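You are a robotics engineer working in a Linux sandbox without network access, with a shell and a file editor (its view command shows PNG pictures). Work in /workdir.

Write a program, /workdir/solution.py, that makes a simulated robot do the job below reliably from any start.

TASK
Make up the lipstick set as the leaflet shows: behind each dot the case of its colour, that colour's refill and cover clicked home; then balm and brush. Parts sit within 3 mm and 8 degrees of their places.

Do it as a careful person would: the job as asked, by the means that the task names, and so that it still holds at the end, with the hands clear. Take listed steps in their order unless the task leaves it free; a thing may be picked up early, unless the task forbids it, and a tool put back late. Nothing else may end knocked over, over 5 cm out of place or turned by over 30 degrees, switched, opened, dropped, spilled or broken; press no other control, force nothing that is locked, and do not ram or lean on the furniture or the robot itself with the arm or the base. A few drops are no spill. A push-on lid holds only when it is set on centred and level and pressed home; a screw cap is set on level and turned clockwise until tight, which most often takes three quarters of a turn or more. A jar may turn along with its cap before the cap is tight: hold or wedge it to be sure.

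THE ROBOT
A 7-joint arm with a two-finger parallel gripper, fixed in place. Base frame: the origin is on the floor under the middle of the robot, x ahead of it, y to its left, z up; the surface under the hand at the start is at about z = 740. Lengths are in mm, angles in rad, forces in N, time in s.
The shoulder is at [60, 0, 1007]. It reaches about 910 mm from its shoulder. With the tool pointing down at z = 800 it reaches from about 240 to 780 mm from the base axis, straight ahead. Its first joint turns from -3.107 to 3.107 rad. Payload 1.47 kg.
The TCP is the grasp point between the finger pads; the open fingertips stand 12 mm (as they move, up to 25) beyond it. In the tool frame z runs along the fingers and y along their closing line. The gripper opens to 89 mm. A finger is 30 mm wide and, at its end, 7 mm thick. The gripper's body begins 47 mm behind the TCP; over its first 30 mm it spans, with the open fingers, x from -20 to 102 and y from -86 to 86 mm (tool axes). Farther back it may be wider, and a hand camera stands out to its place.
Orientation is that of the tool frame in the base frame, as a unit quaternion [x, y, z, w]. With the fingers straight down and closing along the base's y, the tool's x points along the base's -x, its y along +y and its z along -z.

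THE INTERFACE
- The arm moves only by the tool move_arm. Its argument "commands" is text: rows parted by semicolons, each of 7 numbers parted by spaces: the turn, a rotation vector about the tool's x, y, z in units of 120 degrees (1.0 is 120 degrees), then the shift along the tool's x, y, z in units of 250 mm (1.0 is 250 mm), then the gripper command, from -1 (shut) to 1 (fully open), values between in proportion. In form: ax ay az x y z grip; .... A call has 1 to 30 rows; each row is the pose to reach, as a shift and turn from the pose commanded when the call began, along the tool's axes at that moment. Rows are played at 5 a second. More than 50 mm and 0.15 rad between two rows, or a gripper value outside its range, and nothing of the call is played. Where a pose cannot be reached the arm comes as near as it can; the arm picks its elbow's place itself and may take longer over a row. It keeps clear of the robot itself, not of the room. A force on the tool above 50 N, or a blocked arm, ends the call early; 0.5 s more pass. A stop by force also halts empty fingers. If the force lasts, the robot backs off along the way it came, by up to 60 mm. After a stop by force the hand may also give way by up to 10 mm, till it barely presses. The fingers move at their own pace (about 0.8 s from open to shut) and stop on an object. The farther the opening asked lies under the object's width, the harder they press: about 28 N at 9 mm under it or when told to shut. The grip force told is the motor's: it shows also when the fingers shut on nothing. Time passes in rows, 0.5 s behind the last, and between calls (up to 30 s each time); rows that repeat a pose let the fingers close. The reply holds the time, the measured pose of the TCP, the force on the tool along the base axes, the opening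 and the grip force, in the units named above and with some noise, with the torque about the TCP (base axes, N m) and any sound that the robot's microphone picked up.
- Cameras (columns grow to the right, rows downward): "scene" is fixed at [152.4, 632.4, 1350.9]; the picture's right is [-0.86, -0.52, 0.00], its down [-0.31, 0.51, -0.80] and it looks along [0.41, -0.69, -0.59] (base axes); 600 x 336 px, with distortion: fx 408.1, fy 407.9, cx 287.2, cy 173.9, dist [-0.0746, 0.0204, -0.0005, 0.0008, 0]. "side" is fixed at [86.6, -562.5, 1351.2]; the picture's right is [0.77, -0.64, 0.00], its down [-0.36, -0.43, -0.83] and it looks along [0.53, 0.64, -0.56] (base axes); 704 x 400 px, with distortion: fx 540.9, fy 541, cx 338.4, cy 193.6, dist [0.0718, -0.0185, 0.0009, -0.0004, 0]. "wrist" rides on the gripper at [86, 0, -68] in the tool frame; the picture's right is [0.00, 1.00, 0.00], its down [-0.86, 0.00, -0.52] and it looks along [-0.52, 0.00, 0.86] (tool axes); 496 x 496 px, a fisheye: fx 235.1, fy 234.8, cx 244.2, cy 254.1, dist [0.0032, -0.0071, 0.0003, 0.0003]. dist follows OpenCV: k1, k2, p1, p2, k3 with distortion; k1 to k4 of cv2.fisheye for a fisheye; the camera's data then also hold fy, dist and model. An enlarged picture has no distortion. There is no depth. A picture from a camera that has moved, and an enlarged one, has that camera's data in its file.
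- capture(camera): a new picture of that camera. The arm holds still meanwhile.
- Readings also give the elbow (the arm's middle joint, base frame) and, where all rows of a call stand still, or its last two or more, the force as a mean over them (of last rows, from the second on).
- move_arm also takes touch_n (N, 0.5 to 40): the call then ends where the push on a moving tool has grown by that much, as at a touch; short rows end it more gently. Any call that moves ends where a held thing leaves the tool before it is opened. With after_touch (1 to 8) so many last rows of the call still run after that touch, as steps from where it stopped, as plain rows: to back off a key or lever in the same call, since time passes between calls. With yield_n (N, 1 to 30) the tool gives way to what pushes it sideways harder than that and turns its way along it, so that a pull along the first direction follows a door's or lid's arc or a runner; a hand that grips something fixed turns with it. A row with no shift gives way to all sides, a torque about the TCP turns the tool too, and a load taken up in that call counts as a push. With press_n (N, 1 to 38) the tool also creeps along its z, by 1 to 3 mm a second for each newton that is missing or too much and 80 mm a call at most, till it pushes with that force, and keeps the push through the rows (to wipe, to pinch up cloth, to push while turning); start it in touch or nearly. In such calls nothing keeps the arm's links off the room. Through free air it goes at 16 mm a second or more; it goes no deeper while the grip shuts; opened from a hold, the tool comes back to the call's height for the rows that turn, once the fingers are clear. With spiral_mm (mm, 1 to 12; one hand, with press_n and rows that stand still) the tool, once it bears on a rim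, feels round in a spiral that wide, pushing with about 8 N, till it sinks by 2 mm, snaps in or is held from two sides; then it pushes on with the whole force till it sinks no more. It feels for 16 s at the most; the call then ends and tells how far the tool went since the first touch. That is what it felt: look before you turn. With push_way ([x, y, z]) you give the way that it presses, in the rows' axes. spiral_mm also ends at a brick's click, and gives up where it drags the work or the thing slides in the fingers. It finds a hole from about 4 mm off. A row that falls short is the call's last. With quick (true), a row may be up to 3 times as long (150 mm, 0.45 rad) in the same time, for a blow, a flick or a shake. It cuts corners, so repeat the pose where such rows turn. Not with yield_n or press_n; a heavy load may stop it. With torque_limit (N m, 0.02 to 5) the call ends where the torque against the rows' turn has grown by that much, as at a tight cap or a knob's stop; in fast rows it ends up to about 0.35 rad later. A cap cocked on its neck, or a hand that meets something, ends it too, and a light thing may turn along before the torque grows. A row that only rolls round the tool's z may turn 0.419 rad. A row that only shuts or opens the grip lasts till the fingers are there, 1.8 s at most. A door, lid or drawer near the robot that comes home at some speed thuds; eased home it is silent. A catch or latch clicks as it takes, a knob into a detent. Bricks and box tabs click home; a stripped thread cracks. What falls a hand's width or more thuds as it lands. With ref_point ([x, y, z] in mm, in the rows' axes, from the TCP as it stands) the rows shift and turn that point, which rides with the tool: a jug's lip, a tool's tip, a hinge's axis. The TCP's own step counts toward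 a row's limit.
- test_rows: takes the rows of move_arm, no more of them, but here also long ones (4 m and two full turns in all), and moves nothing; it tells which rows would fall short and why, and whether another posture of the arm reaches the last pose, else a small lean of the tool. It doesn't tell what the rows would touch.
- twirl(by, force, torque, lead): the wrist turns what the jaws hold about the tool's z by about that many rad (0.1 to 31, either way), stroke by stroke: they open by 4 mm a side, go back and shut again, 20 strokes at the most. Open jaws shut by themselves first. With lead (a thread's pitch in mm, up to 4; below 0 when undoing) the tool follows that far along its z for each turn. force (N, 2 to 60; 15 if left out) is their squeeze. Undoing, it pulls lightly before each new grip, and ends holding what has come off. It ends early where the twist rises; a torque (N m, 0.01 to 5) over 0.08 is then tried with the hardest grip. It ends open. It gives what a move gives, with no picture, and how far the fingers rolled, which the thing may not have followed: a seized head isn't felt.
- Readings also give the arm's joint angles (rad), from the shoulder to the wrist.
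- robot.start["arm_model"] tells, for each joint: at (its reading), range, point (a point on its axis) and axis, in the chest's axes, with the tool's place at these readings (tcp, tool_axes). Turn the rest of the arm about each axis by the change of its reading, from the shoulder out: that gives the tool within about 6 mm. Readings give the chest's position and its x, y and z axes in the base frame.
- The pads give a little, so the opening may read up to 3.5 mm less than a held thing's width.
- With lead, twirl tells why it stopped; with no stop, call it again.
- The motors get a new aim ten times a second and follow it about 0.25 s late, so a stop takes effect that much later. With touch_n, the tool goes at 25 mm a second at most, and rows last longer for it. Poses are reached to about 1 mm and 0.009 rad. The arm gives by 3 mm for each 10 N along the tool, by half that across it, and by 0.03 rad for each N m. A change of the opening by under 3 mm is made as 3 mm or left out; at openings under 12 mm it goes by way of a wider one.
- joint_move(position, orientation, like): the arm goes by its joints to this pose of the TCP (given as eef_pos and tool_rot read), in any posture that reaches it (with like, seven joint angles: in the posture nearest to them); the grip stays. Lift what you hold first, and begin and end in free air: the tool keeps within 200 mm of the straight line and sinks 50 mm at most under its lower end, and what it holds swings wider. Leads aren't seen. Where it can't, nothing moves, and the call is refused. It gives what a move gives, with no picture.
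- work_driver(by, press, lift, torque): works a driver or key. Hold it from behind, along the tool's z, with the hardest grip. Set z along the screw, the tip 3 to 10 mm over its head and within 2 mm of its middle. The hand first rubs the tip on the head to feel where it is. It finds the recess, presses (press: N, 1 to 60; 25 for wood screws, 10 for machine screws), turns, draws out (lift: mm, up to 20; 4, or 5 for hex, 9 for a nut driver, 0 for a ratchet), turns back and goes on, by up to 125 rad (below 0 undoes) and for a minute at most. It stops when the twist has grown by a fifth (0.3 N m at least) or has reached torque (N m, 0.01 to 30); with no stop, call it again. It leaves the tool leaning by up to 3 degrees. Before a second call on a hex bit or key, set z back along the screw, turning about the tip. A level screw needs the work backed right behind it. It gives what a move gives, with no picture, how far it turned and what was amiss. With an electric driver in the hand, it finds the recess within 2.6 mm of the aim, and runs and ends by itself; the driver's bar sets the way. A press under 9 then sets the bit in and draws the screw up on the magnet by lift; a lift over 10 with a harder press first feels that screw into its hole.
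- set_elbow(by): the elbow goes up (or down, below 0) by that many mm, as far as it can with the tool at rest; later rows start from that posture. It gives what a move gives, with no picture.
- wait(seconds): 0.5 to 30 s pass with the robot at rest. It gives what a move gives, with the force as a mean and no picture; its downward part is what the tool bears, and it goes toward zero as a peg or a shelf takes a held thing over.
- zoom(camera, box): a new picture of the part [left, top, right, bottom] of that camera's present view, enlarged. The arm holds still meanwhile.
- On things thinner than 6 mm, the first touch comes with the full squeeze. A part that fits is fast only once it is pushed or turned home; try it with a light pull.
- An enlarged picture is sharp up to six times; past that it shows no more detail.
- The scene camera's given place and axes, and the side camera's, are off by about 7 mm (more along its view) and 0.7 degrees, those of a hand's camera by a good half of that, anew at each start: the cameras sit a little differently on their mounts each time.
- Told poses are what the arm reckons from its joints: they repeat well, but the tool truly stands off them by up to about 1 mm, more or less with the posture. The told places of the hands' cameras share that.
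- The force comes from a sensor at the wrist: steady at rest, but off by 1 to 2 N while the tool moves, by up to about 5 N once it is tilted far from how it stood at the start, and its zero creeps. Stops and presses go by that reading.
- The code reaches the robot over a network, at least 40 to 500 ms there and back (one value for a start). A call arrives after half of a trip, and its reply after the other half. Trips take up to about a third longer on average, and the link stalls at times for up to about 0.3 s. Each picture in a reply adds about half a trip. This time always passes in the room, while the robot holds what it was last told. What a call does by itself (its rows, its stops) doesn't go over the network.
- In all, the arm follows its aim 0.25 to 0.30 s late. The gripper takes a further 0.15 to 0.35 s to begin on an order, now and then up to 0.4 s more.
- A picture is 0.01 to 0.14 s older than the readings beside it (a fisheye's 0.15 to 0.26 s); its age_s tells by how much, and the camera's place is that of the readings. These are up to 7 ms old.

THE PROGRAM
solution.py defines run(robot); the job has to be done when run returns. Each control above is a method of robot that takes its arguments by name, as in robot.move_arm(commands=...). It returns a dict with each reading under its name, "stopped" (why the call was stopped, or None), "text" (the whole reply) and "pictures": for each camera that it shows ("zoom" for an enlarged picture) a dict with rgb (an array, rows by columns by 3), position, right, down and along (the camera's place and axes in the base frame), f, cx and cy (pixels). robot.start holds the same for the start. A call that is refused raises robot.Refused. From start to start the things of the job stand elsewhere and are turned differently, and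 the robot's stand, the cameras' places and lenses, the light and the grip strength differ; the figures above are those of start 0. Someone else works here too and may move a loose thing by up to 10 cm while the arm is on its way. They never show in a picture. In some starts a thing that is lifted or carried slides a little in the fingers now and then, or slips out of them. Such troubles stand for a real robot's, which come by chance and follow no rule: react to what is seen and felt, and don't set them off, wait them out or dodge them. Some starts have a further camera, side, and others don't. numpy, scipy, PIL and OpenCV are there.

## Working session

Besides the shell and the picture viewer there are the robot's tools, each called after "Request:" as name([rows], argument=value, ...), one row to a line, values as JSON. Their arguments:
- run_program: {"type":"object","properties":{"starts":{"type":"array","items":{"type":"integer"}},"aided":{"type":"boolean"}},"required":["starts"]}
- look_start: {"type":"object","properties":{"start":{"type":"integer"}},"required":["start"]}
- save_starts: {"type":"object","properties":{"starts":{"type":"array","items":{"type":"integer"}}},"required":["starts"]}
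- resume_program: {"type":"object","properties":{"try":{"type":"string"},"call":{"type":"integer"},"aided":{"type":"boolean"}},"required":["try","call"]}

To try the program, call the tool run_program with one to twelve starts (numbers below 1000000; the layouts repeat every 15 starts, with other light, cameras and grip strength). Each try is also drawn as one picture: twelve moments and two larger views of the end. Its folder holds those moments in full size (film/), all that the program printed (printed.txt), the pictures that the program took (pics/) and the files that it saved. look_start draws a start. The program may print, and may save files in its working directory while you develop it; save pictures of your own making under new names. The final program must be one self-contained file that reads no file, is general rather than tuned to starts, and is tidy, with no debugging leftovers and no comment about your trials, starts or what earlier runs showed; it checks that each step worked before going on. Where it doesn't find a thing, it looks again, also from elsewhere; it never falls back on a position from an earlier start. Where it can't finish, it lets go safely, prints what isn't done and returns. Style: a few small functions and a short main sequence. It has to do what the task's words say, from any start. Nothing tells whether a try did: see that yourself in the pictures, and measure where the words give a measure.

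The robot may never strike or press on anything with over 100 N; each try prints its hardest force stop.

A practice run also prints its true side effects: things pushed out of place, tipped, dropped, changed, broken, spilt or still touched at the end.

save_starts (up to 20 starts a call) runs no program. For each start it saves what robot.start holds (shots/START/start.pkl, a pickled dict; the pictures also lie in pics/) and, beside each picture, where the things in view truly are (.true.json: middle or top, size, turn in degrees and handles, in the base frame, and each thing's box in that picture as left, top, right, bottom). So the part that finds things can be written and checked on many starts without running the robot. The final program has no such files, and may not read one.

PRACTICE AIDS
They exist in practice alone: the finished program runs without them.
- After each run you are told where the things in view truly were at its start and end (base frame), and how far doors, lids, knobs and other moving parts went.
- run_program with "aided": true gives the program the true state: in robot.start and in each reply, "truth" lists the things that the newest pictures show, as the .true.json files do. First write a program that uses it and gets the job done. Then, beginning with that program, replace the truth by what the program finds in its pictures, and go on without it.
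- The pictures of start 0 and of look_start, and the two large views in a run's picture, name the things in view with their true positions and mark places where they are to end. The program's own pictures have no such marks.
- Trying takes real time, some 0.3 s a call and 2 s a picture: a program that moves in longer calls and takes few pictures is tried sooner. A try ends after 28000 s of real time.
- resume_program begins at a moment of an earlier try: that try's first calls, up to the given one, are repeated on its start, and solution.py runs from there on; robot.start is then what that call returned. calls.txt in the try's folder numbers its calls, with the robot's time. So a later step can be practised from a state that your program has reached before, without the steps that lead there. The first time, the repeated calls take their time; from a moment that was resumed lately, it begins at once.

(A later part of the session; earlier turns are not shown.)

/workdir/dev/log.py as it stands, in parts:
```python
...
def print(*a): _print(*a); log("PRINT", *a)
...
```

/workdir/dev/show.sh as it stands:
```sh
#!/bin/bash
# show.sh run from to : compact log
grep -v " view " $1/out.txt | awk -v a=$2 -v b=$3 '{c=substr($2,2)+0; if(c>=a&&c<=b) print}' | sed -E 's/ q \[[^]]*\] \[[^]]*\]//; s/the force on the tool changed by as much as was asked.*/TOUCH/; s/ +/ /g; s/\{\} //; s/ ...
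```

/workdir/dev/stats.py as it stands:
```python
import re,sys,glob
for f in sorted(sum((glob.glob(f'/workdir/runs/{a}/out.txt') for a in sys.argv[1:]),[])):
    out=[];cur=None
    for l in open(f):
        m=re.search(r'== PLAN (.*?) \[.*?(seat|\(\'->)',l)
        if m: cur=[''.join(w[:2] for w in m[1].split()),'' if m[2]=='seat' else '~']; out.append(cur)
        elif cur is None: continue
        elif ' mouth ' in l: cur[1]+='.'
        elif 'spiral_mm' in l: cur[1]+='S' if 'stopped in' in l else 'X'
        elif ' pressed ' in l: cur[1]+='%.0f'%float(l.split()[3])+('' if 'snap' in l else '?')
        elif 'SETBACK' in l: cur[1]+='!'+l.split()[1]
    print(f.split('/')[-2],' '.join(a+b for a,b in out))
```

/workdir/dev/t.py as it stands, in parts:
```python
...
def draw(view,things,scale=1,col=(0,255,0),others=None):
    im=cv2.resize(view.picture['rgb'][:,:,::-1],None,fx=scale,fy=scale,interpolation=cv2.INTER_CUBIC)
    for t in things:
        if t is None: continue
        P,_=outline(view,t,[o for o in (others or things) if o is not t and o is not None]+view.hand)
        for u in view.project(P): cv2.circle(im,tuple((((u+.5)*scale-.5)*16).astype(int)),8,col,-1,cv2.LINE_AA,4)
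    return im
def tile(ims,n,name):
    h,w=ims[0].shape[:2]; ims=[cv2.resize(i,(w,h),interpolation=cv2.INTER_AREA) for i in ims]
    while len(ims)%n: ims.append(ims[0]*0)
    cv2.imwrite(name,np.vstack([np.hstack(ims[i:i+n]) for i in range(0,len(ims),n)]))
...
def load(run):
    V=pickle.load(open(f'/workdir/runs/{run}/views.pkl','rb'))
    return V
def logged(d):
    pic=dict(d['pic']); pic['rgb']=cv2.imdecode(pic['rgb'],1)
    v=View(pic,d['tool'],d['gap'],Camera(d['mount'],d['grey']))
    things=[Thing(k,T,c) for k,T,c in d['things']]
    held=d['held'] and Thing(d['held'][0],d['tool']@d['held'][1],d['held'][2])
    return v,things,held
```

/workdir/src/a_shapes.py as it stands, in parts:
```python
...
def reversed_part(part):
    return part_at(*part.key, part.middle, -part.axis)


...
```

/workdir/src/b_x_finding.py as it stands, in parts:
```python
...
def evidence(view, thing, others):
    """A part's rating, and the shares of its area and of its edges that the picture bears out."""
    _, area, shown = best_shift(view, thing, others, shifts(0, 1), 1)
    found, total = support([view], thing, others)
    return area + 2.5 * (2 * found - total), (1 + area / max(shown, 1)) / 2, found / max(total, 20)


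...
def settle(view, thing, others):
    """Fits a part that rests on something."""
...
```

Request:
run_program(starts=[0,1,2,3], aided=true)

```text
start 0: the program ran to its end; ended at 990 s after 569 calls; force stops 0; side effects: none; picture: runs/014_start0/film.png
truly, at the start (base frame, mm): lipstick stand middle [530.0, 31.0, 755.0], turned 160.0 degrees; red lipstick case middle [626.0, 161.0, 760.0], turned -65.0 degrees; pink lipstick case middle [534.0, 150.0, 760.0], turned -81.0 degrees; orange lipstick case middle [536.0, 300.0, 760.0], turned -88.0 degrees; purple lipstick case middle [698.0, 86.0, 760.0], turned 172.0 degrees; lip brush middle [569.0, -335.0, 795.0], turned -75.0 degrees; lip balm pot middle [692.0, 24.0, 758.0], turned -62.0 degrees; red lipstick refill middle [531.0, -189.0, 775.0], turned -75.0 degrees; red lipstick cover middle [659.0, 206.0, 750.0], turned -1.0 degrees; pink lipstick refill middle [556.0, -286.0, 775.0], turned -75.0 degrees; pink lipstick cover middle [585.0, 273.0, 762.0], turned -98.0 degrees; orange lipstick refill middle [647.0, -146.0, 748.0], turned 49.0 degrees; orange lipstick cover middle [565.0, 193.0, 762.0], turned -115.0 degrees; purple lipstick refill middle [544.0, -238.0, 775.0], turned -75.0 degrees; purple lipstick cover middle [575.0, 352.0, 750.0], turned -14.0 degrees; refill holder middle [544.0, -238.0, 752.0], turned -75.0 degrees
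truly, at the end (base frame, mm): lipstick stand middle [530.0, 31.0, 755.0], turned 160.0 degrees; red lipstick case middle [606.0, 19.0, 772.0], turned -80.0 degrees; pink lipstick case middle [559.0, 36.0, 772.0], turned -104.0 degrees; orange lipstick case middle [511.0, 53.0, 772.0], turned -118.0 degrees; purple lipstick case middle [464.0, 70.0, 772.0], turned 180.0 degrees; lip brush middle [567.0, -13.0, 802.0], turned 15.0 degrees; lip balm pot middle [474.0, 22.0, 770.0], turned -164.0 degrees; red lipstick refill middle [606.0, 19.0, 803.0], turned -60.0 degrees; red lipstick cover middle [606.0, 19.0, 815.0], turned 90.0 degrees; pink lipstick refill middle [559.0, 36.0, 803.0], turned 59.0 degrees; pink lipstick cover middle [559.0, 36.0, 815.0], turned -128.0 degrees; orange lipstick refill middle [511.0, 53.0, 803.0], turned 127.0 degrees; orange lipstick cover middle [511.0, 53.0, 815.0], turned -130.0 degrees; purple lipstick refill middle [464.0, 70.0, 803.0], turned -31.0 degrees; purple lipstick cover middle [464.0, 70.0, 815.0], turned 105.0 degrees; refill holder middle [543.0, -238.0, 752.0], turned -75.0 degrees
c56 TEST DROP purple case
c82 it is not where it was
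c138 TEST DROP pink case
c145 things have moved
c261 TEST DROP orange refill
c314 TEST DROP pink refill
The set is made up.
clock 990 cpu 65 views 164

start 1: the program ran to its end; ended at 849 s after 481 calls; force stops 0; side effects: none; picture: runs/014_start1/film.png
truly, at the start (base frame, mm): lipstick stand middle [458.0, -12.0, 755.0], turned 97.0 degrees; red lipstick case middle [561.0, 323.0, 760.0], turned -64.0 degrees; pink lipstick case middle [441.0, 192.0, 760.0], turned 122.0 degrees; orange lipstick case middle [456.0, 323.0, 760.0], turned -81.0 degrees; purple lipstick case middle [522.0, 243.0, 760.0], turned 134.0 degrees; lip brush middle [609.0, -276.0, 795.0], turned -104.0 degrees; lip balm pot middle [635.0, 50.0, 758.0], turned 105.0 degrees; red lipstick refill middle [644.0, -131.0, 775.0], turned -104.0 degrees; red lipstick cover middle [565.0, 172.0, 750.0], turned 99.0 degrees; pink lipstick refill middle [615.0, -414.0, 748.0], turned -67.0 degrees; pink lipstick cover middle [604.0, 283.0, 762.0], turned -106.0 degrees; orange lipstick refill middle [656.0, -82.0, 775.0], turned -104.0 degrees; orange lipstick cover middle [638.0, 132.0, 750.0], turned -177.0 degrees; purple lipstick refill middle [632.0, -179.0, 775.0], turned -104.0 degrees; purple lipstick cover middle [667.0, 349.0, 762.0], turned -74.0 degrees; refill holder middle [632.0, -179.0, 752.0], turned -104.0 degrees
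truly, at the end (base frame, mm): lipstick stand middle [458.0, -12.0, 755.0], turned 97.0 degrees; red lipstick case middle [482.0, -85.0, 772.0], turned -139.0 degrees; pink lipstick case middle [476.0, -35.0, 772.0], turned -27.0 degrees; orange lipstick case middle [469.0, 14.0, 772.0], turned -171.0 degrees; purple lipstick case middle [462.0, 64.0, 772.0], turned 119.0 degrees; lip brush middle [608.0, -276.0, 795.0], turned -103.0 degrees; lip balm pot middle [635.0, 50.0, 758.0], turned 105.0 degrees; red lipstick refill middle [482.0, -85.0, 803.0], turned -133.0 degrees; red lipstick cover middle [482.0, -85.0, 815.0], turned 117.0 degrees; pink lipstick refill middle [476.0, -35.0, 803.0], turned -135.0 degrees; pink lipstick cover middle [476.0, -35.0, 815.0], turned -166.0 degrees; orange lipstick refill middle [469.0, 14.0, 803.0], turned -89.0 degrees; orange lipstick cover middle [434.0, -34.0, 792.0], turned 21.0 degrees; purple lipstick refill middle [462.0, 64.0, 803.0], turned -29.0 degrees; purple lipstick cover middle [462.0, 64.0, 815.0], turned -59.0 degrees; refill holder middle [632.0, -179.0, 752.0], turned -103.0 degrees
here is no room for the hand
Giving up for now: there is no room for the hand
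c476 there is no room for the hand
c476 there is no room for the hand
c476 there is no room for the hand
c476 there is no room for the hand
c476 there is no room for the hand
Giving up for now: there is no room for the hand
c476 there is no room for the hand
c476 there is no room for the hand
c476 there is no room for the hand
c476 there is no room for the hand
c476 there is no room for the hand
Giving up for now: there is no room for the hand
c476 there is no room for the hand
c476 there is no room for the hand
c476 there is no room for the hand
c476 there is no room for the hand
c476 there is no room for the hand
Giving up for now: there is no room for the hand
c476 there is no room for the hand
c476 there is no room for the hand
c476 there is no room for the hand
c476 there is no room for the hand
c476 there is no room for the hand
Giving up for now: there is no room for the hand
c476 there is no room for the hand
c476 there is no room for the hand
c476 there is no room for the hand
c476 there is no room for the hand
c476 there is no room for the hand
Giving up for now: there is no room for the hand
c476 there is no room for the hand
c476 there is no room for the hand
c476 there is no room for the hand
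c476 there is no room for the hand
c476 there is no room for the hand
Giving up for now: there is no room for the hand
c476 there is no room for the hand
c476 there is no room for the hand
c476 there is no room for the hand
c476 there is no room for the hand
c476 there is no room for the hand
Giving up for now: there is no room for the hand
c476 there is no room for the hand
c476 there is no room for the hand
c476 there is no room for the hand
c476 there is no room for the hand
c476 there is no room for the hand
Giving up for now: there is no room for the hand
c476 there is no room for the hand
c476 there is no room for the hand
c476 there is no room for the hand
c476 there is no room for the hand
c476 there is no room for the hand
Giving up for now: there is no room for the hand
c476 there is no room for the hand
c476 there is no room for the hand
c476 there is no room for the hand
c476 there is no room for the hand
c476 there is no room for the hand
Giving up for now: there is no room for the hand
c476 there is no room for the hand
c476 there is no room for the hand
Giving up for now: there is no room for the hand
Not done: orange cover, balm, brush
clock 849 cpu 65 views 140

start 2: the program ran to its end; ended at 828 s after 532 calls; force stops 0; side effects: none; picture: runs/014_start2/film.png
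truly, at the start (base frame, mm): lipstick stand middle [587.0, 92.0, 755.0], turned -14.0 degrees; red lipstick case middle [576.0, 282.0, 760.0], turned -119.0 degrees; pink lipstick case middle [613.0, 203.0, 760.0], turned 91.0 degrees; orange lipstick case middle [579.0, 359.0, 760.0], turned -115.0 degrees; purple lipstick case middle [529.0, 291.0, 760.0], turned -54.0 degrees; lip brush middle [683.0, -353.0, 795.0], turned -111.0 degrees; lip balm pot middle [491.0, -191.0, 758.0], turned 101.0 degrees; red lipstick refill middle [737.0, -212.0, 775.0], turned -111.0 degrees; red lipstick cover middle [713.0, 259.0, 762.0], turned -98.0 degrees; pink lipstick refill middle [701.0, -306.0, 775.0], turned -111.0 degrees; pink lipstick cover middle [653.0, 307.0, 762.0], turned -125.0 degrees; orange lipstick refill middle [755.0, -166.0, 775.0], turned -111.0 degrees; orange lipstick cover middle [729.0, 184.0, 762.0], turned -94.0 degrees; purple lipstick refill middle [719.0, -259.0, 775.0], turned -111.0 degrees; purple lipstick cover middle [691.0, 411.0, 750.0], turned 71.0 degrees
truly, at the end (base frame, mm): lipstick stand middle [587.0, 92.0, 755.0], turned -14.0 degrees; red lipstick case middle [511.0, 96.0, 772.0], turned -67.0 degrees; pink lipstick case middle [560.0, 84.0, 772.0], turned 90.0 degrees; orange lipstick case middle [608.0, 71.0, 772.0], turned -131.0 degrees; purple lipstick case middle [657.0, 60.0, 772.0], turned -73.0 degrees; lip brush middle [546.0, 133.0, 802.0], turned -6.0 degrees; lip balm pot middle [642.0, 108.0, 770.0], turned -156.0 degrees; red lipstick refill middle [511.0, 96.0, 803.0], turned -81.0 degrees; red lipstick cover middle [511.0, 96.0, 815.0], turned -98.0 degrees; pink lipstick refill middle [560.0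, 84.0, 803.0], turned -37.0 degrees; pink lipstick cover middle [560.0, 84.0, 815.0], turned -140.0 degrees; orange lipstick refill middle [608.0, 71.0, 803.0], turned -118.0 degrees; orange lipstick cover middle [608.0, 71.0, 815.0], turned -105.0 degrees; purple lipstick refill middle [657.0, 60.0, 803.0], turned -124.0 degrees; purple lipstick cover middle [657.0, 60.0, 815.0], turned 120.0 degrees
c117 the arm was stopped on its way
c121 no grip reaches the red case
c162 TEST DROP red case
c204 it is not where it was
c207 no grip reaches the purple refill
c265 TEST DROP orange refill
c412 TEST DROP orange cover
The set is made up.
clock 828 cpu 60 views 151

start 3: the program ran to its end; ended at 911 s after 571 calls; force stops 0; side effects: none; picture: runs/014_start3/film.png
truly, at the start (base frame, mm): lipstick stand middle [451.0, 17.0, 755.0], turned -15.0 degrees; red lipstick case middle [491.0, 280.0, 760.0], turned -85.0 degrees; pink lipstick case middle [607.0, 30.0, 760.0], turned -52.0 degrees; orange lipstick case middle [426.0, 316.0, 760.0], turned -59.0 degrees; purple lipstick case middle [429.0, 193.0, 760.0], turned -99.0 degrees; lip brush middle [448.0, -349.0, 795.0], turned -105.0 degrees; lip balm pot middle [664.0, -307.0, 758.0], turned -160.0 degrees; red lipstick refill middle [486.0, -204.0, 775.0], turned -105.0 degrees; red lipstick cover middle [506.0, 188.0, 750.0], turned 154.0 degrees; pink lipstick refill middle [461.0, -300.0, 775.0], turned -105.0 degrees; pink lipstick cover middle [555.0, 256.0, 762.0], turned -108.0 degrees; orange lipstick refill middle [621.0, -43.0, 748.0], turned 2.0 degrees; orange lipstick cover middle [591.0, 204.0, 762.0], turned -83.0 degrees; purple lipstick refill middle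 [474.0, -252.0, 775.0], turned -105.0 degrees; purple lipstick cover middle [743.0, 322.0, 762.0], turned -109.0 degrees
truly, at the end (base frame, mm): lipstick stand middle [451.0, 17.0, 755.0], turned -15.0 degrees; red lipstick case middle [375.0, 22.0, 772.0], turned -149.0 degrees; pink lipstick case middle [423.0, 9.0, 772.0], turned -51.0 degrees; orange lipstick case middle [472.0, -4.0, 772.0], turned 44.0 degrees; purple lipstick case middle [520.0, -16.0, 772.0], turned -130.0 degrees; lip brush middle [410.0, 59.0, 802.0], turned 15.0 degrees; lip balm pot middle [507.0, 31.0, 770.0], turned -54.0 degrees; red lipstick refill middle [375.0, 22.0, 803.0], turned -65.0 degrees; red lipstick cover middle [375.0, 22.0, 815.0], turned 105.0 degrees; pink lipstick refill middle [423.0, 9.0, 803.0], turned -14.0 degrees; pink lipstick cover middle [423.0, 9.0, 815.0], turned -138.0 degrees; orange lipstick refill middle [472.0, -4.0, 803.0], turned -139.0 degrees; orange lipstick cover middle [472.0, -4.0, 815.0], turned -163.0 degrees; purple lipstick refill middle [520.0, -16.0, 803.0], turned -30.0 degrees; purple lipstick cover middle [520.0, -16.0, 815.0], turned 176.0 degrees; refill holder middle [472.0, -252.0, 752.0], turned -105.0 degrees
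c74 TEST DROP orange case
c160 TEST DROP red case
c342 TEST DROP red refill
c426 TEST DROP orange cover
The set is made up.
clock 911 cpu 58 views 157
```

```bash
cd /workdir && grep -n "SETBACK" runs/014_start1/out.txt | head -8; dev/show.sh runs/014_start1 455 476 230 | head -50
```

```text
135: 159.3 c94 SETBACK TEST DROP pink case
446: 581.9 c336 SETBACK TEST DROP orange cover
451: 587.6 c340 SETBACK no grip reaches the orange cover
452: 587.6 c340 SETBACK the orange cover is wedged in
455: 593.0 c342 SETBACK no grip reaches the orange cover
456: 593.0 c342 SETBACK the orange cover is wedged in
459: 596.6 c344 SETBACK no grip reaches the orange cover
460: 596.6 c344 SETBACK the orange cover is wedged in
 795.2 c455 grip red cover foot [ 0.42 0. 43.3 ] -> [ 0.52 0.39 43.29] turn [-0. 0. 0.] [667.82 0.79 0.79] err [-0.69 -0.29 -0.39] tilt 0
 799.0 c456 mv 6 {touch_n: 4.0} [480.5 -84.4 880.9] [-44.8 -0.3 0.1] F [0.5 0. 0. ] g 20.4 26.0 
 800.3 c457 mv 2 {touch_n: 4.0} [480.6 -84.4 881. ] [-44.8 -0.3 0.1] F [0.4 0. 0.1] g 20.4 25.6 
 801.5 c458 mv 2 {touch_n: 4.0} [481. -85.6 880.9] [-44.8 -0.3 0.1] F [0.2 0.2 0. ] g 20.4 26.4 
 802.7 c459 mv 2 {touch_n: 4.0} [480.3 -84.6 881. ] [-44.8 -0.3 0.1] F [0.4 0. 0. ] g 20.4 26.0 
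 802.7 c460 grip red cover foot [ 0.52 0.39 43.29] -> [ 0.58 0.4 43.29] turn [-0. 0. -0.] [689.59 0.8 0.77] err [-0.65 -0.13 0.21] tilt 0
 802.7 c460 mouth [480.32 -85.05 812. ] stand [456.67 -12.35 740. ] foot [480.34 -85.07 837.7 ]
 806.2 c461 mv 7 {touch_n: 4.0} [480.1 -84.8 857.4] [-44.8 -0.3 0.1] F [ 0.4 -0.1 0.3] g 20.4 26.2 
 809.8 c462 mv 14 {touch_n: 3.5} [481.1 -84.6 836.6] [-44.8 -0.3 0.1] F [ 0.4 -0.2 0.9] g 20.4 26.0 stopped in row 14: TOUCH
 811.1 c463 mv 2 [481. -84.5 836.4] [-44.8 -0.1 0.2] F [ 0.1 -0.1 5.5] g 20.4 26.2 
 812.3 c464 mv 2 [481.4 -84.5 836.3] [-44.8 -0.1 0.3] F [-0.6 0. 9.2] g 20.4 25.7 
 813.5 c465 mv 2 [481.1 -84.8 836.2] [-44.8 0.1 0.6] F [ 0.1 0.3 12.2] g 20.4 25.4 
 814.8 c466 mv 2 [480.7 -84.8 835.2] [-44.9 0.2 0.4] F [-1.1 -0.6 16.1] g 20.4 25.9 snap
 816.0 c467 mv 2 [480.8 -84.7 835.5] [-44.9 0.2 0.4] F [0.2 0.1 1. ] g 20.4 26.0 
 816.0 c467 pressed 15.2 snap
 818.0 c468 mv 3 [480.8 -84.7 835.5] [-44.9 0.2 0.4] F [ 0.4 -0.1 0.1] g 31.6 0.1 
 819.2 c469 mv 2 [480.9 -85.3 878.8] [-44.8 0.3 0.4] F [0.3 0. 0. ] g 31.6 0.0 
 819.2 c469 == PLAN orange cover [432.93 -34.37 792.51] [-150. -55. -0.] (->, array([ 440. , -220. , 750.5]), array([0.87, 0.5 , 0. ])) cost 0.3
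 824.7 c470 mv 19 [416.4 -44.3 881.2] [-149.9 -55.1 0. ] F [-0.7 -1.3 1.1] g 31.6 0.0 
 824.7 c472 seen orange cover [434.06 -33.75 792.51] [ 0. 0. -1.] True [1211.11 0.89 0.86] err [0.06 0.25 0.51] tilt 180
 827.0 c473 mv 2 [417.2 -43.8 881. ] [-149.9 -55.1 0. ] F [-0.6 -1.3 1.1] g 31.6 0.0 
 831.1 c474 mv 16 {touch_n: 4.0} [416.6 -43.9 807.7] [-149.9 -55.1 0. ] F [-0.8 -1.2 1.2] g 31.6 0.0 
 832.7 c475 mv 4 {touch_n: 3.5} [416.8 -43.7 801.4] [-149.8 -55.1 -0.1] F [-0.7 -1.5 1.1] g 31.6 0.0 
 832.7 c475 forget (cover, orange)
 834.6 c476 mv 3 [416.9 -43.8 801.6] [-149.9 -55.1 0. ] F [-0.8 -1.4 1.7] g 20.8 26.4 
 834.6 c476 SETBACK there is no room for the hand
 834.6 c476 SETBACK there is no room for the hand
 834.6 c476 SETBACK there is no room for the hand
 834.6 c476 SETBACK there is no room for the hand
 834.6 c476 SETBACK there is no room for the hand
 834.6 c476 PRINT Giving up for now: there is no room for the hand
 834.6 c476 SETBACK there is no room for the hand
 834.6 c476 SETBACK there is no room for the hand
 834.6 c476 SETBACK there is no room for the hand
 834.6 c476 SETBACK there is no room for the hand
 834.6 c476 SETBACK there is no room for the hand
 834.6 c476 PRINT Giving up for now: there is no room for the hand
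 834.6 c476 SETBACK there is no room for the hand
 834.6 c476 SETBACK there is no room for the hand
 834.6 c476 SETBACK there is no room for the hand
 834.6 c476 SETBACK there is no room for the hand
 834.6 c476 SETBACK there is no room for the hand
 834.6 c476 PRINT Giving up for now: there is no room for the hand
 834.6 c476 SETBACK there is no room for the hand
 834.6 c476 SETBACK there is no room for the hand
 834.6 c476 SETBACK there is no room for the hand
 834.6 c476 SETBACK there is no room for the hand
 834.6 c476 SETBACK there is no room for the hand
 834.6 c476 PRINT Giving up for now: there is no room for the hand
 834.6 c476 SETBACK there is no room for the hand
```

```bash
cd /workdir && dev/show.sh runs/014_start2 115 135 200 | grep -v " mv " ; echo; dev/show.sh runs/014_start2 200 225 200| grep -v " mv "; python3 dev/stats.py '014_*' | cut -c1-400
```

```text
 172.5 c117 SETBACK the arm was stopped on its way
 178.1 c121 seen red case [574.9 195.31 748.59] [ 0.57 -0.82 -0.02] True [826.39 0.84 0.76] err [-0.1 -1.69 -2.41] tilt 90
 178.1 c121 SETBACK no grip reaches the red case
 183.9 c124 seen red case [574.62 194.44 748.59] [ 0.57 -0.82 -0.02] True [832.78 0.85 0.74] err [-0.38 -2.56 -2.41] tilt 90
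 197.9 c129 forget (case, red)
 200.3 c133 seen red case [602.33 213.55 750.5 ] [ 0.56 -0.83 0. ] True [840.5 0.81 0.82] err [-0.67 -1.45 -0.5 ] tilt 90
 200.3 c133 == PLAN red case [602.33 213.55 750.5 ] [124. 45. 0.] (->, array([580., 240., 760.]), array([0., 0., 1.])) cost 1.0

 315.1 c201 seen red case [510.08 94.79 772.04] [0. 0. 1.] True [558.12 0.72 0.89] err [-0.92 -1.21 0.04] tilt 0
 315.1 c201 == PLAN purple refill [ 717.93 -259.77 774.51] [-15. 8. 0.] -> seat cost 0.8
 319.1 c204 seen purple refill [ 715.11 -259.38 774.51] [0. 0. 1.] False [78.37 0.65 0.43] err [-3.89 -0.38 -0.49] tilt 0
 319.1 c204 forget (refill, purple)
 319.1 c204 SETBACK it is not where it was
 320.8 c207 seen purple refill [ 700.48 -255.02 761.3 ] [ 0.65 -0.36 0.67] True [221.98 0.75 0.69] err [-18.52 3.98 -13.7 ] tilt 0
 320.8 c207 SETBACK no grip reaches the purple refill
 320.8 c207 == PLAN pink refill [ 701.05 -306.72 774.51] [-75. 8. 0.] -> seat cost 1.6
 327.2 c209 forget (refill, purple)
 327.2 c210 seen pink refill [ 699.66 -305.64 774.51] [0. 0. 1.] True [342.56 0.7 0.97] err [-1.34 0.36 -0.49] tilt 0
 335.0 c213 forget (refill, pink)
 341.6 c218 seen purple refill [ 717.79 -259.47 774.51] [0. 0. 1.] True [366.12 0.77 0.82] err [-0.21 -0.47 -0.49] tilt 0
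 341.6 c219 grip pink refill foot [-2.45 0. 48.12] -> [-2.31 0.58 48.12] turn [-0. 0.1 -0. ] [521.93 0.83 1. ] err [-0.68 -0.07 0.13] tilt 0
 353.1 c224 == PLAN purple refill [ 717.79 -259.47 774.51] [15. 8. 0.] -> seat cost 0.5
014_start0 puca!c56 puca~ puca!c82 puca.. orca. pica!c138 pica~!c145 pica~ pica. reca. pure.14 orre~ orre!c261 orre~ orre.14 pire!c314 pire~ pire.14 rere.15 puco~ puco.14 orco.14 pico.14 reco~ reco.13 ba. br.
014_start1 puca. orca. pica!c94 pica~ pica. reca. pure.14 orre.16 pire~ pire.16 rere.14 puco.15 orco~ orco~ orco!c336!c340!c340!c342!c342!c344!c344!c346!c346 pico.15 reco~ reco!c400 reco~!c408 reco~ reco~ reco.15 orco~!c476!c476!c476!c476!c476!c476!c476!c476!c476!c476!c476!c476!c476!c476!c476!c476!c476!c476!c476!c476!c476!c476!c476!c476!c476!c476!c476!c476!c476!c476!c476!c476!c476!c476!c476!c476!c
014_start2 puca. orca.. pica. reca!c117!c121 reca~ reca!c162 reca~ reca. pure!c204!c207 pire pure..15 orre!c265 orre.14 pire.14 rere.16 puco~ puco~ puco.14 orco!c412 orco15 pico.16 reco.17 ba. br.
014_start3 puca.. orca!c74 orca~ orca. pica.. reca!c160 reca~ reca.. pure.14 orre~ orre~ orre.15 pire.15 rere!c342 rere~ rere.16 puco.18 orco!c426 orco.17 pico.16 reco~ reco.11 ba. br.
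```

```bash
cd /workdir && grep -n " view " runs/014_start2/out.txt | awk '{c=substr($3,2)+0; if (c>=203&&c<=208) print}'; grep -n " view " runs/014_start0/out.txt | awk '{c=substr($3,2)+0; if (c>=78&&c<=86) print}'; dev/show.sh runs/014_start0 70 90 200 | grep -v " mv "; dev/show.sh runs/014_start0 138 152 200 | grep -v " mv ";  dev/show.sh runs/014_start1 398 412 200 | grep -v " mv "; grep "purple refill" runs/014_start2/out.txt | head -3
```

```text
275: 319.1 c203 view 74 fisheye
276: 319.1 c204 view 75 zoom [ 717.93 -259.77  774.51]
281: 320.8 c206 view 76 fisheye
282: 320.8 c207 view 77 zoom [ 708.43 -258.32  765.  ]
116: 140.1 c81 view 42 fisheye
117: 140.1 c82 view 43 zoom [399.74 200.26 760.  ]
122: 142.5 c84 view 44 fisheye
123: 142.5 c85 view 45 zoom [403.91 202.45 765.  ]
 122.6 c71 grip purple case foot [-0.62 -0. 48.68] -> [ 2.46 -0.18 51.06] turn [0. 4.3 0. ] [312.21 0.75 0.38] err [-4.46 -2.36 -2.41] tilt 18
 138.1 c79 == PLAN purple case [399.74 200.26 760. ] [30. -0. 0.] -> seat cost 0.0
 140.1 c82 seen purple case [410.12 206.17 760. ] [ 0. 0. -1.] False [451.31 0.81 0.52] err [-0.88 -0.83 0. ] tilt 0
 140.1 c82 forget (case, purple)
 140.1 c82 SETBACK it is not where it was
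 142.5 c85 seen purple case [410.06 206.02 760. ] [0. 0. 1.] True [820.38 0.84 0.84] err [-0.94 -0.98 0. ] tilt 0
 142.5 c85 == PLAN purple case [410.06 206.02 760. ] [30. -0. 0.] -> seat cost 0.0
 146.1 c88 seen purple case [409.85 206.11 760. ] [0. 0. 1.] True [796.11 0.85 0.78] err [-1.15 -0.89 0. ] tilt 0
 227.3 c138 SETBACK TEST DROP pink case
 233.0 c142 seen pink case [490.46 235.17 752.22] [-0.42 0.91 -0.01] True [828.36 0.86 0.8 ] err [ 0.46 -1.83 1.22] tilt 90
 233.0 c142 == PLAN pink case [490.46 235.17 752.22] [115. -41. 0.] (->, array([480., 260., 760.]), array([0., 0., 1.])) cost 0.1
 241.0 c145 seen pink case [488.95 238.96 752.22] [ 0.41 -0.91 0.01] True [916.76 0.9 0.83] err [-1.05 1.96 1.22] tilt 90
 241.0 c145 SETBACK things have moved
 243.5 c147 == PLAN pink case [488.95 238.96 752.22] [-66. -29. -0.] (->, array([480., 260., 760.]), array([0., 0., 1.])) cost 0.2
 252.3 c151 seen pink case [490.26 234.96 752.22] [ 0.42 -0.91 0.01] True [1069.34 0.92 0.87] err [ 0.26 -2.04 1.22] tilt 90
 696.5 c400 SETBACK TEST DROP red cover
 702.2 c404 seen orange cover [432.99 -34.67 792.51] [ 0. 0. -1.] True [888.94 0.77 0.87] err [-1.01 -0.67 0.51] tilt 180
 702.2 c405 seen red cover [634.25 -18.43 750.5 ] [-0.99 -0.1 0. ] True [1134.64 0.86 0.94] err [-0.75 -0.43 -0.5 ] tilt 90
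 702.2 c405 == PLAN red cover [634.25 -18.43 750.5 ] [ 6. 0. -0.] (->, array([580. , 140. , 750.5]), array([-0.26, 0.97, 0. ])) cost 6.1
 708.0 c408 seen red cover [634.79 -19.22 750.5 ] [-0.99 -0.11 0. ] True [959. 0.78 0.84] err [-0.21 -1.22 -0.5 ] tilt 90
 708.0 c408 SETBACK things have moved
 710.3 c410 == PLAN red cover [634.79 -19.22 750.5 ] [ 6. 0. -12.] (->, array([580. , 140. , 750.5]), array([-0.26, 0.97, 0. ])) cost 4.0
  51.6 c33   seen purple refill [ 717.93 -259.77  774.51] [0. 0. 1.] True [274.38   0.62   0.85] err [-1.07 -0.77 -0.49] tilt 0
 315.1 c201 == PLAN purple refill [ 717.93 -259.77  774.51] [-15.   8.   0.] -> seat cost 0.8
 319.1 c204   seen purple refill [ 715.11 -259.38  774.51] [0. 0. 1.] False [78.37  0.65  0.43] err [-3.89 -0.38 -0.49] tilt 0
```

```bash
cd /workdir && cat > dev/t6.py <<'E'
exec(open('/workdir/dev/t.py').read())
ims=[]
for run,i,key in (('014_start2',75,('refill','purple')),('014_start2',77,None),('014_start0',43,('case','purple'))):
    V=load(run); v,things,held=logged(V[i])
    p=[t for t in things if t.key==key]
    ims.append(draw(v,p,1.2,others=things))
    if p:
        p=p[0]; others=[t for t in things if t is not p]
        print(p.middle, np.array(evidence(v,p,others)), v.tool[:3,3])
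        for g in (p,reversed_part(p)):
            s=settle(v,g,others); print('  ',s.middle,s.axis,np.array(evidence(v,s,others)))
V=load('014_start0')
for i,d in enumerate(V):
    if d['calls']==71: v,things,held=logged(d); ims.append(draw(v,[held],1.2,others=things))
tile(ims,2,'v/a.png')
E
python3 dev/t6.py; dev/show.sh runs/014_start0 58 79 200
```

```text
[ 717.93 -259.77  774.51] [203.42   0.64   0.71] [ 714.7 -258.6  845.3]
   [ 715.11 -259.38  774.51] [0. 0. 1.] [78.37  0.65  0.43]
   [ 716.2  -259.57  774.51] [ 0.  0. -1.] [-108.76    0.4     0.46]
[399.74 200.26 760.  ] [-361.71    0.54    0.09] [399.7 200.  826.1]
   [406.11 203.59 760.  ] [0. 0. 1.] [35.72  0.71  0.25]
   [410.12 206.17 760.  ] [ 0.  0. -1.] [451.31   0.81   0.52]
 103.1 c58 mv 2 [464.7 70.3 852.9] [14.7 -0.2 -0.3] F [ 0.2 -0.7 -0.1] g 31.9 0.1 
 103.1 c60 seen purple case [468.6 68.08 785.76] [0.52 0.22 0.82] True [721.88 0.86 0.95] err [-1.4 -2.92 1.76] tilt 27
 103.1 c60 == PLAN purple case [468.6 68.08 785.76] [ 19. -34. -2.] (->, array([400., 200., 760.]), array([0., 0., 1.])) cost 0.0
 108.9 c61 mv 8 [483.3 74.2 855.7] [ 19.4 -34.3 -1.9] F [-0.2 -0.3 -0.2] g 31.9 0.0 
 108.9 c63 seen purple case [466.48 67.41 788.89] [0.66 0.24 0.71] True [330.37 0.7 0.61] err [-3.52 -3.59 4.89] tilt 27
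 111.6 c64 mv 3 [485.5 74.2 855.9] [ 20.7 -44.2 0.2] F [-0.4 -0.1 -0.3] g 31.9 0.0 
 114.4 c65 mv 10 {touch_n: 4.0} [485.3 74.8 816.1] [ 20.7 -44.2 0.2] F [-0.5 -0.4 -0.2] g 31.9 0.0 
 116.4 c66 mv 5 {touch_n: 3.5} [485.5 74.7 809.1] [ 20.7 -44.2 0.2] F [-0.7 -0.2 0.1] g 31.9 0.2 
 116.4 c66 forget (case, purple)
 118.4 c67 mv 3 [484.6 76.7 809.1] [ 20.7 -44.2 0.6] F [-1.7 3.3 -0.1] g 20.5 27.7 
 119.7 c68 mv 2 [485.5 74.4 845.1] [ 20.7 -44.2 0.2] F [-0.4 -0.6 -0.3] g 20.5 27.9 
 122.6 c69 mv 10 [399.7 199.9 851.7] [30.2 0.1 0.1] F [ 0.1 -0.4 -0.5] g 20.5 27.7 
 122.6 c71 grip purple case foot [-0.62 -0. 48.68] -> [ 2.46 -0.18 51.06] turn [0. 4.3 0. ] [312.21 0.75 0.38] err [-4.46 -2.36 -2.41] tilt 18
 127.8 c72 mv 13 {touch_n: 4.0} [401.1 199.7 800.9] [30.3 -4.1 0.1] F [ 0. -0.1 -0.1] g 20.5 27.3 
 129.1 c73 mv 2 {touch_n: 4.0} [401.2 199.7 801.1] [30.3 -4.1 0.1] F [-0.1 -0.3 -0.1] g 20.5 28.0 
 130.3 c74 mv 2 {touch_n: 4.0} [401.6 201.2 801. ] [30.3 -4.1 0.1] F [ 0.3 -0.4 0. ] g 20.5 27.8 
 131.5 c75 mv 2 {touch_n: 4.0} [401.1 200.8 801. ] [30.3 -4.1 0.1] F [ 0. -0.2 0. ] g 20.5 27.4 
 133.8 c76 mv 9 {touch_n: 3.5} [400.8 200.7 790.9] [30.3 -4.1 0.1] F [-0.4 0. 0.3] g 20.5 28.3 stopped in row 7: TOUCH
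 135.0 c77 mv 2 [400.9 200.7 791. ] [30.3 -4.1 0.1] F [-0.4 -0.1 0.1] g 20.5 27.5 
 136.9 c78 mv 3 [400.9 200.7 790.9] [30.3 -4.1 0.1] F [-0.4 -0.1 -0.2] g 31.6 0.0 
 138.1 c79 mv 2 [401. 200.8 827.4] [30.3 -4. 0.1] F [0.1 0. 0. ] g 31.6 0.1 
 138.1 c79 == PLAN purple case [399.74 200.26 760. ] [30. -0. 0.] -> seat cost 0.0
```

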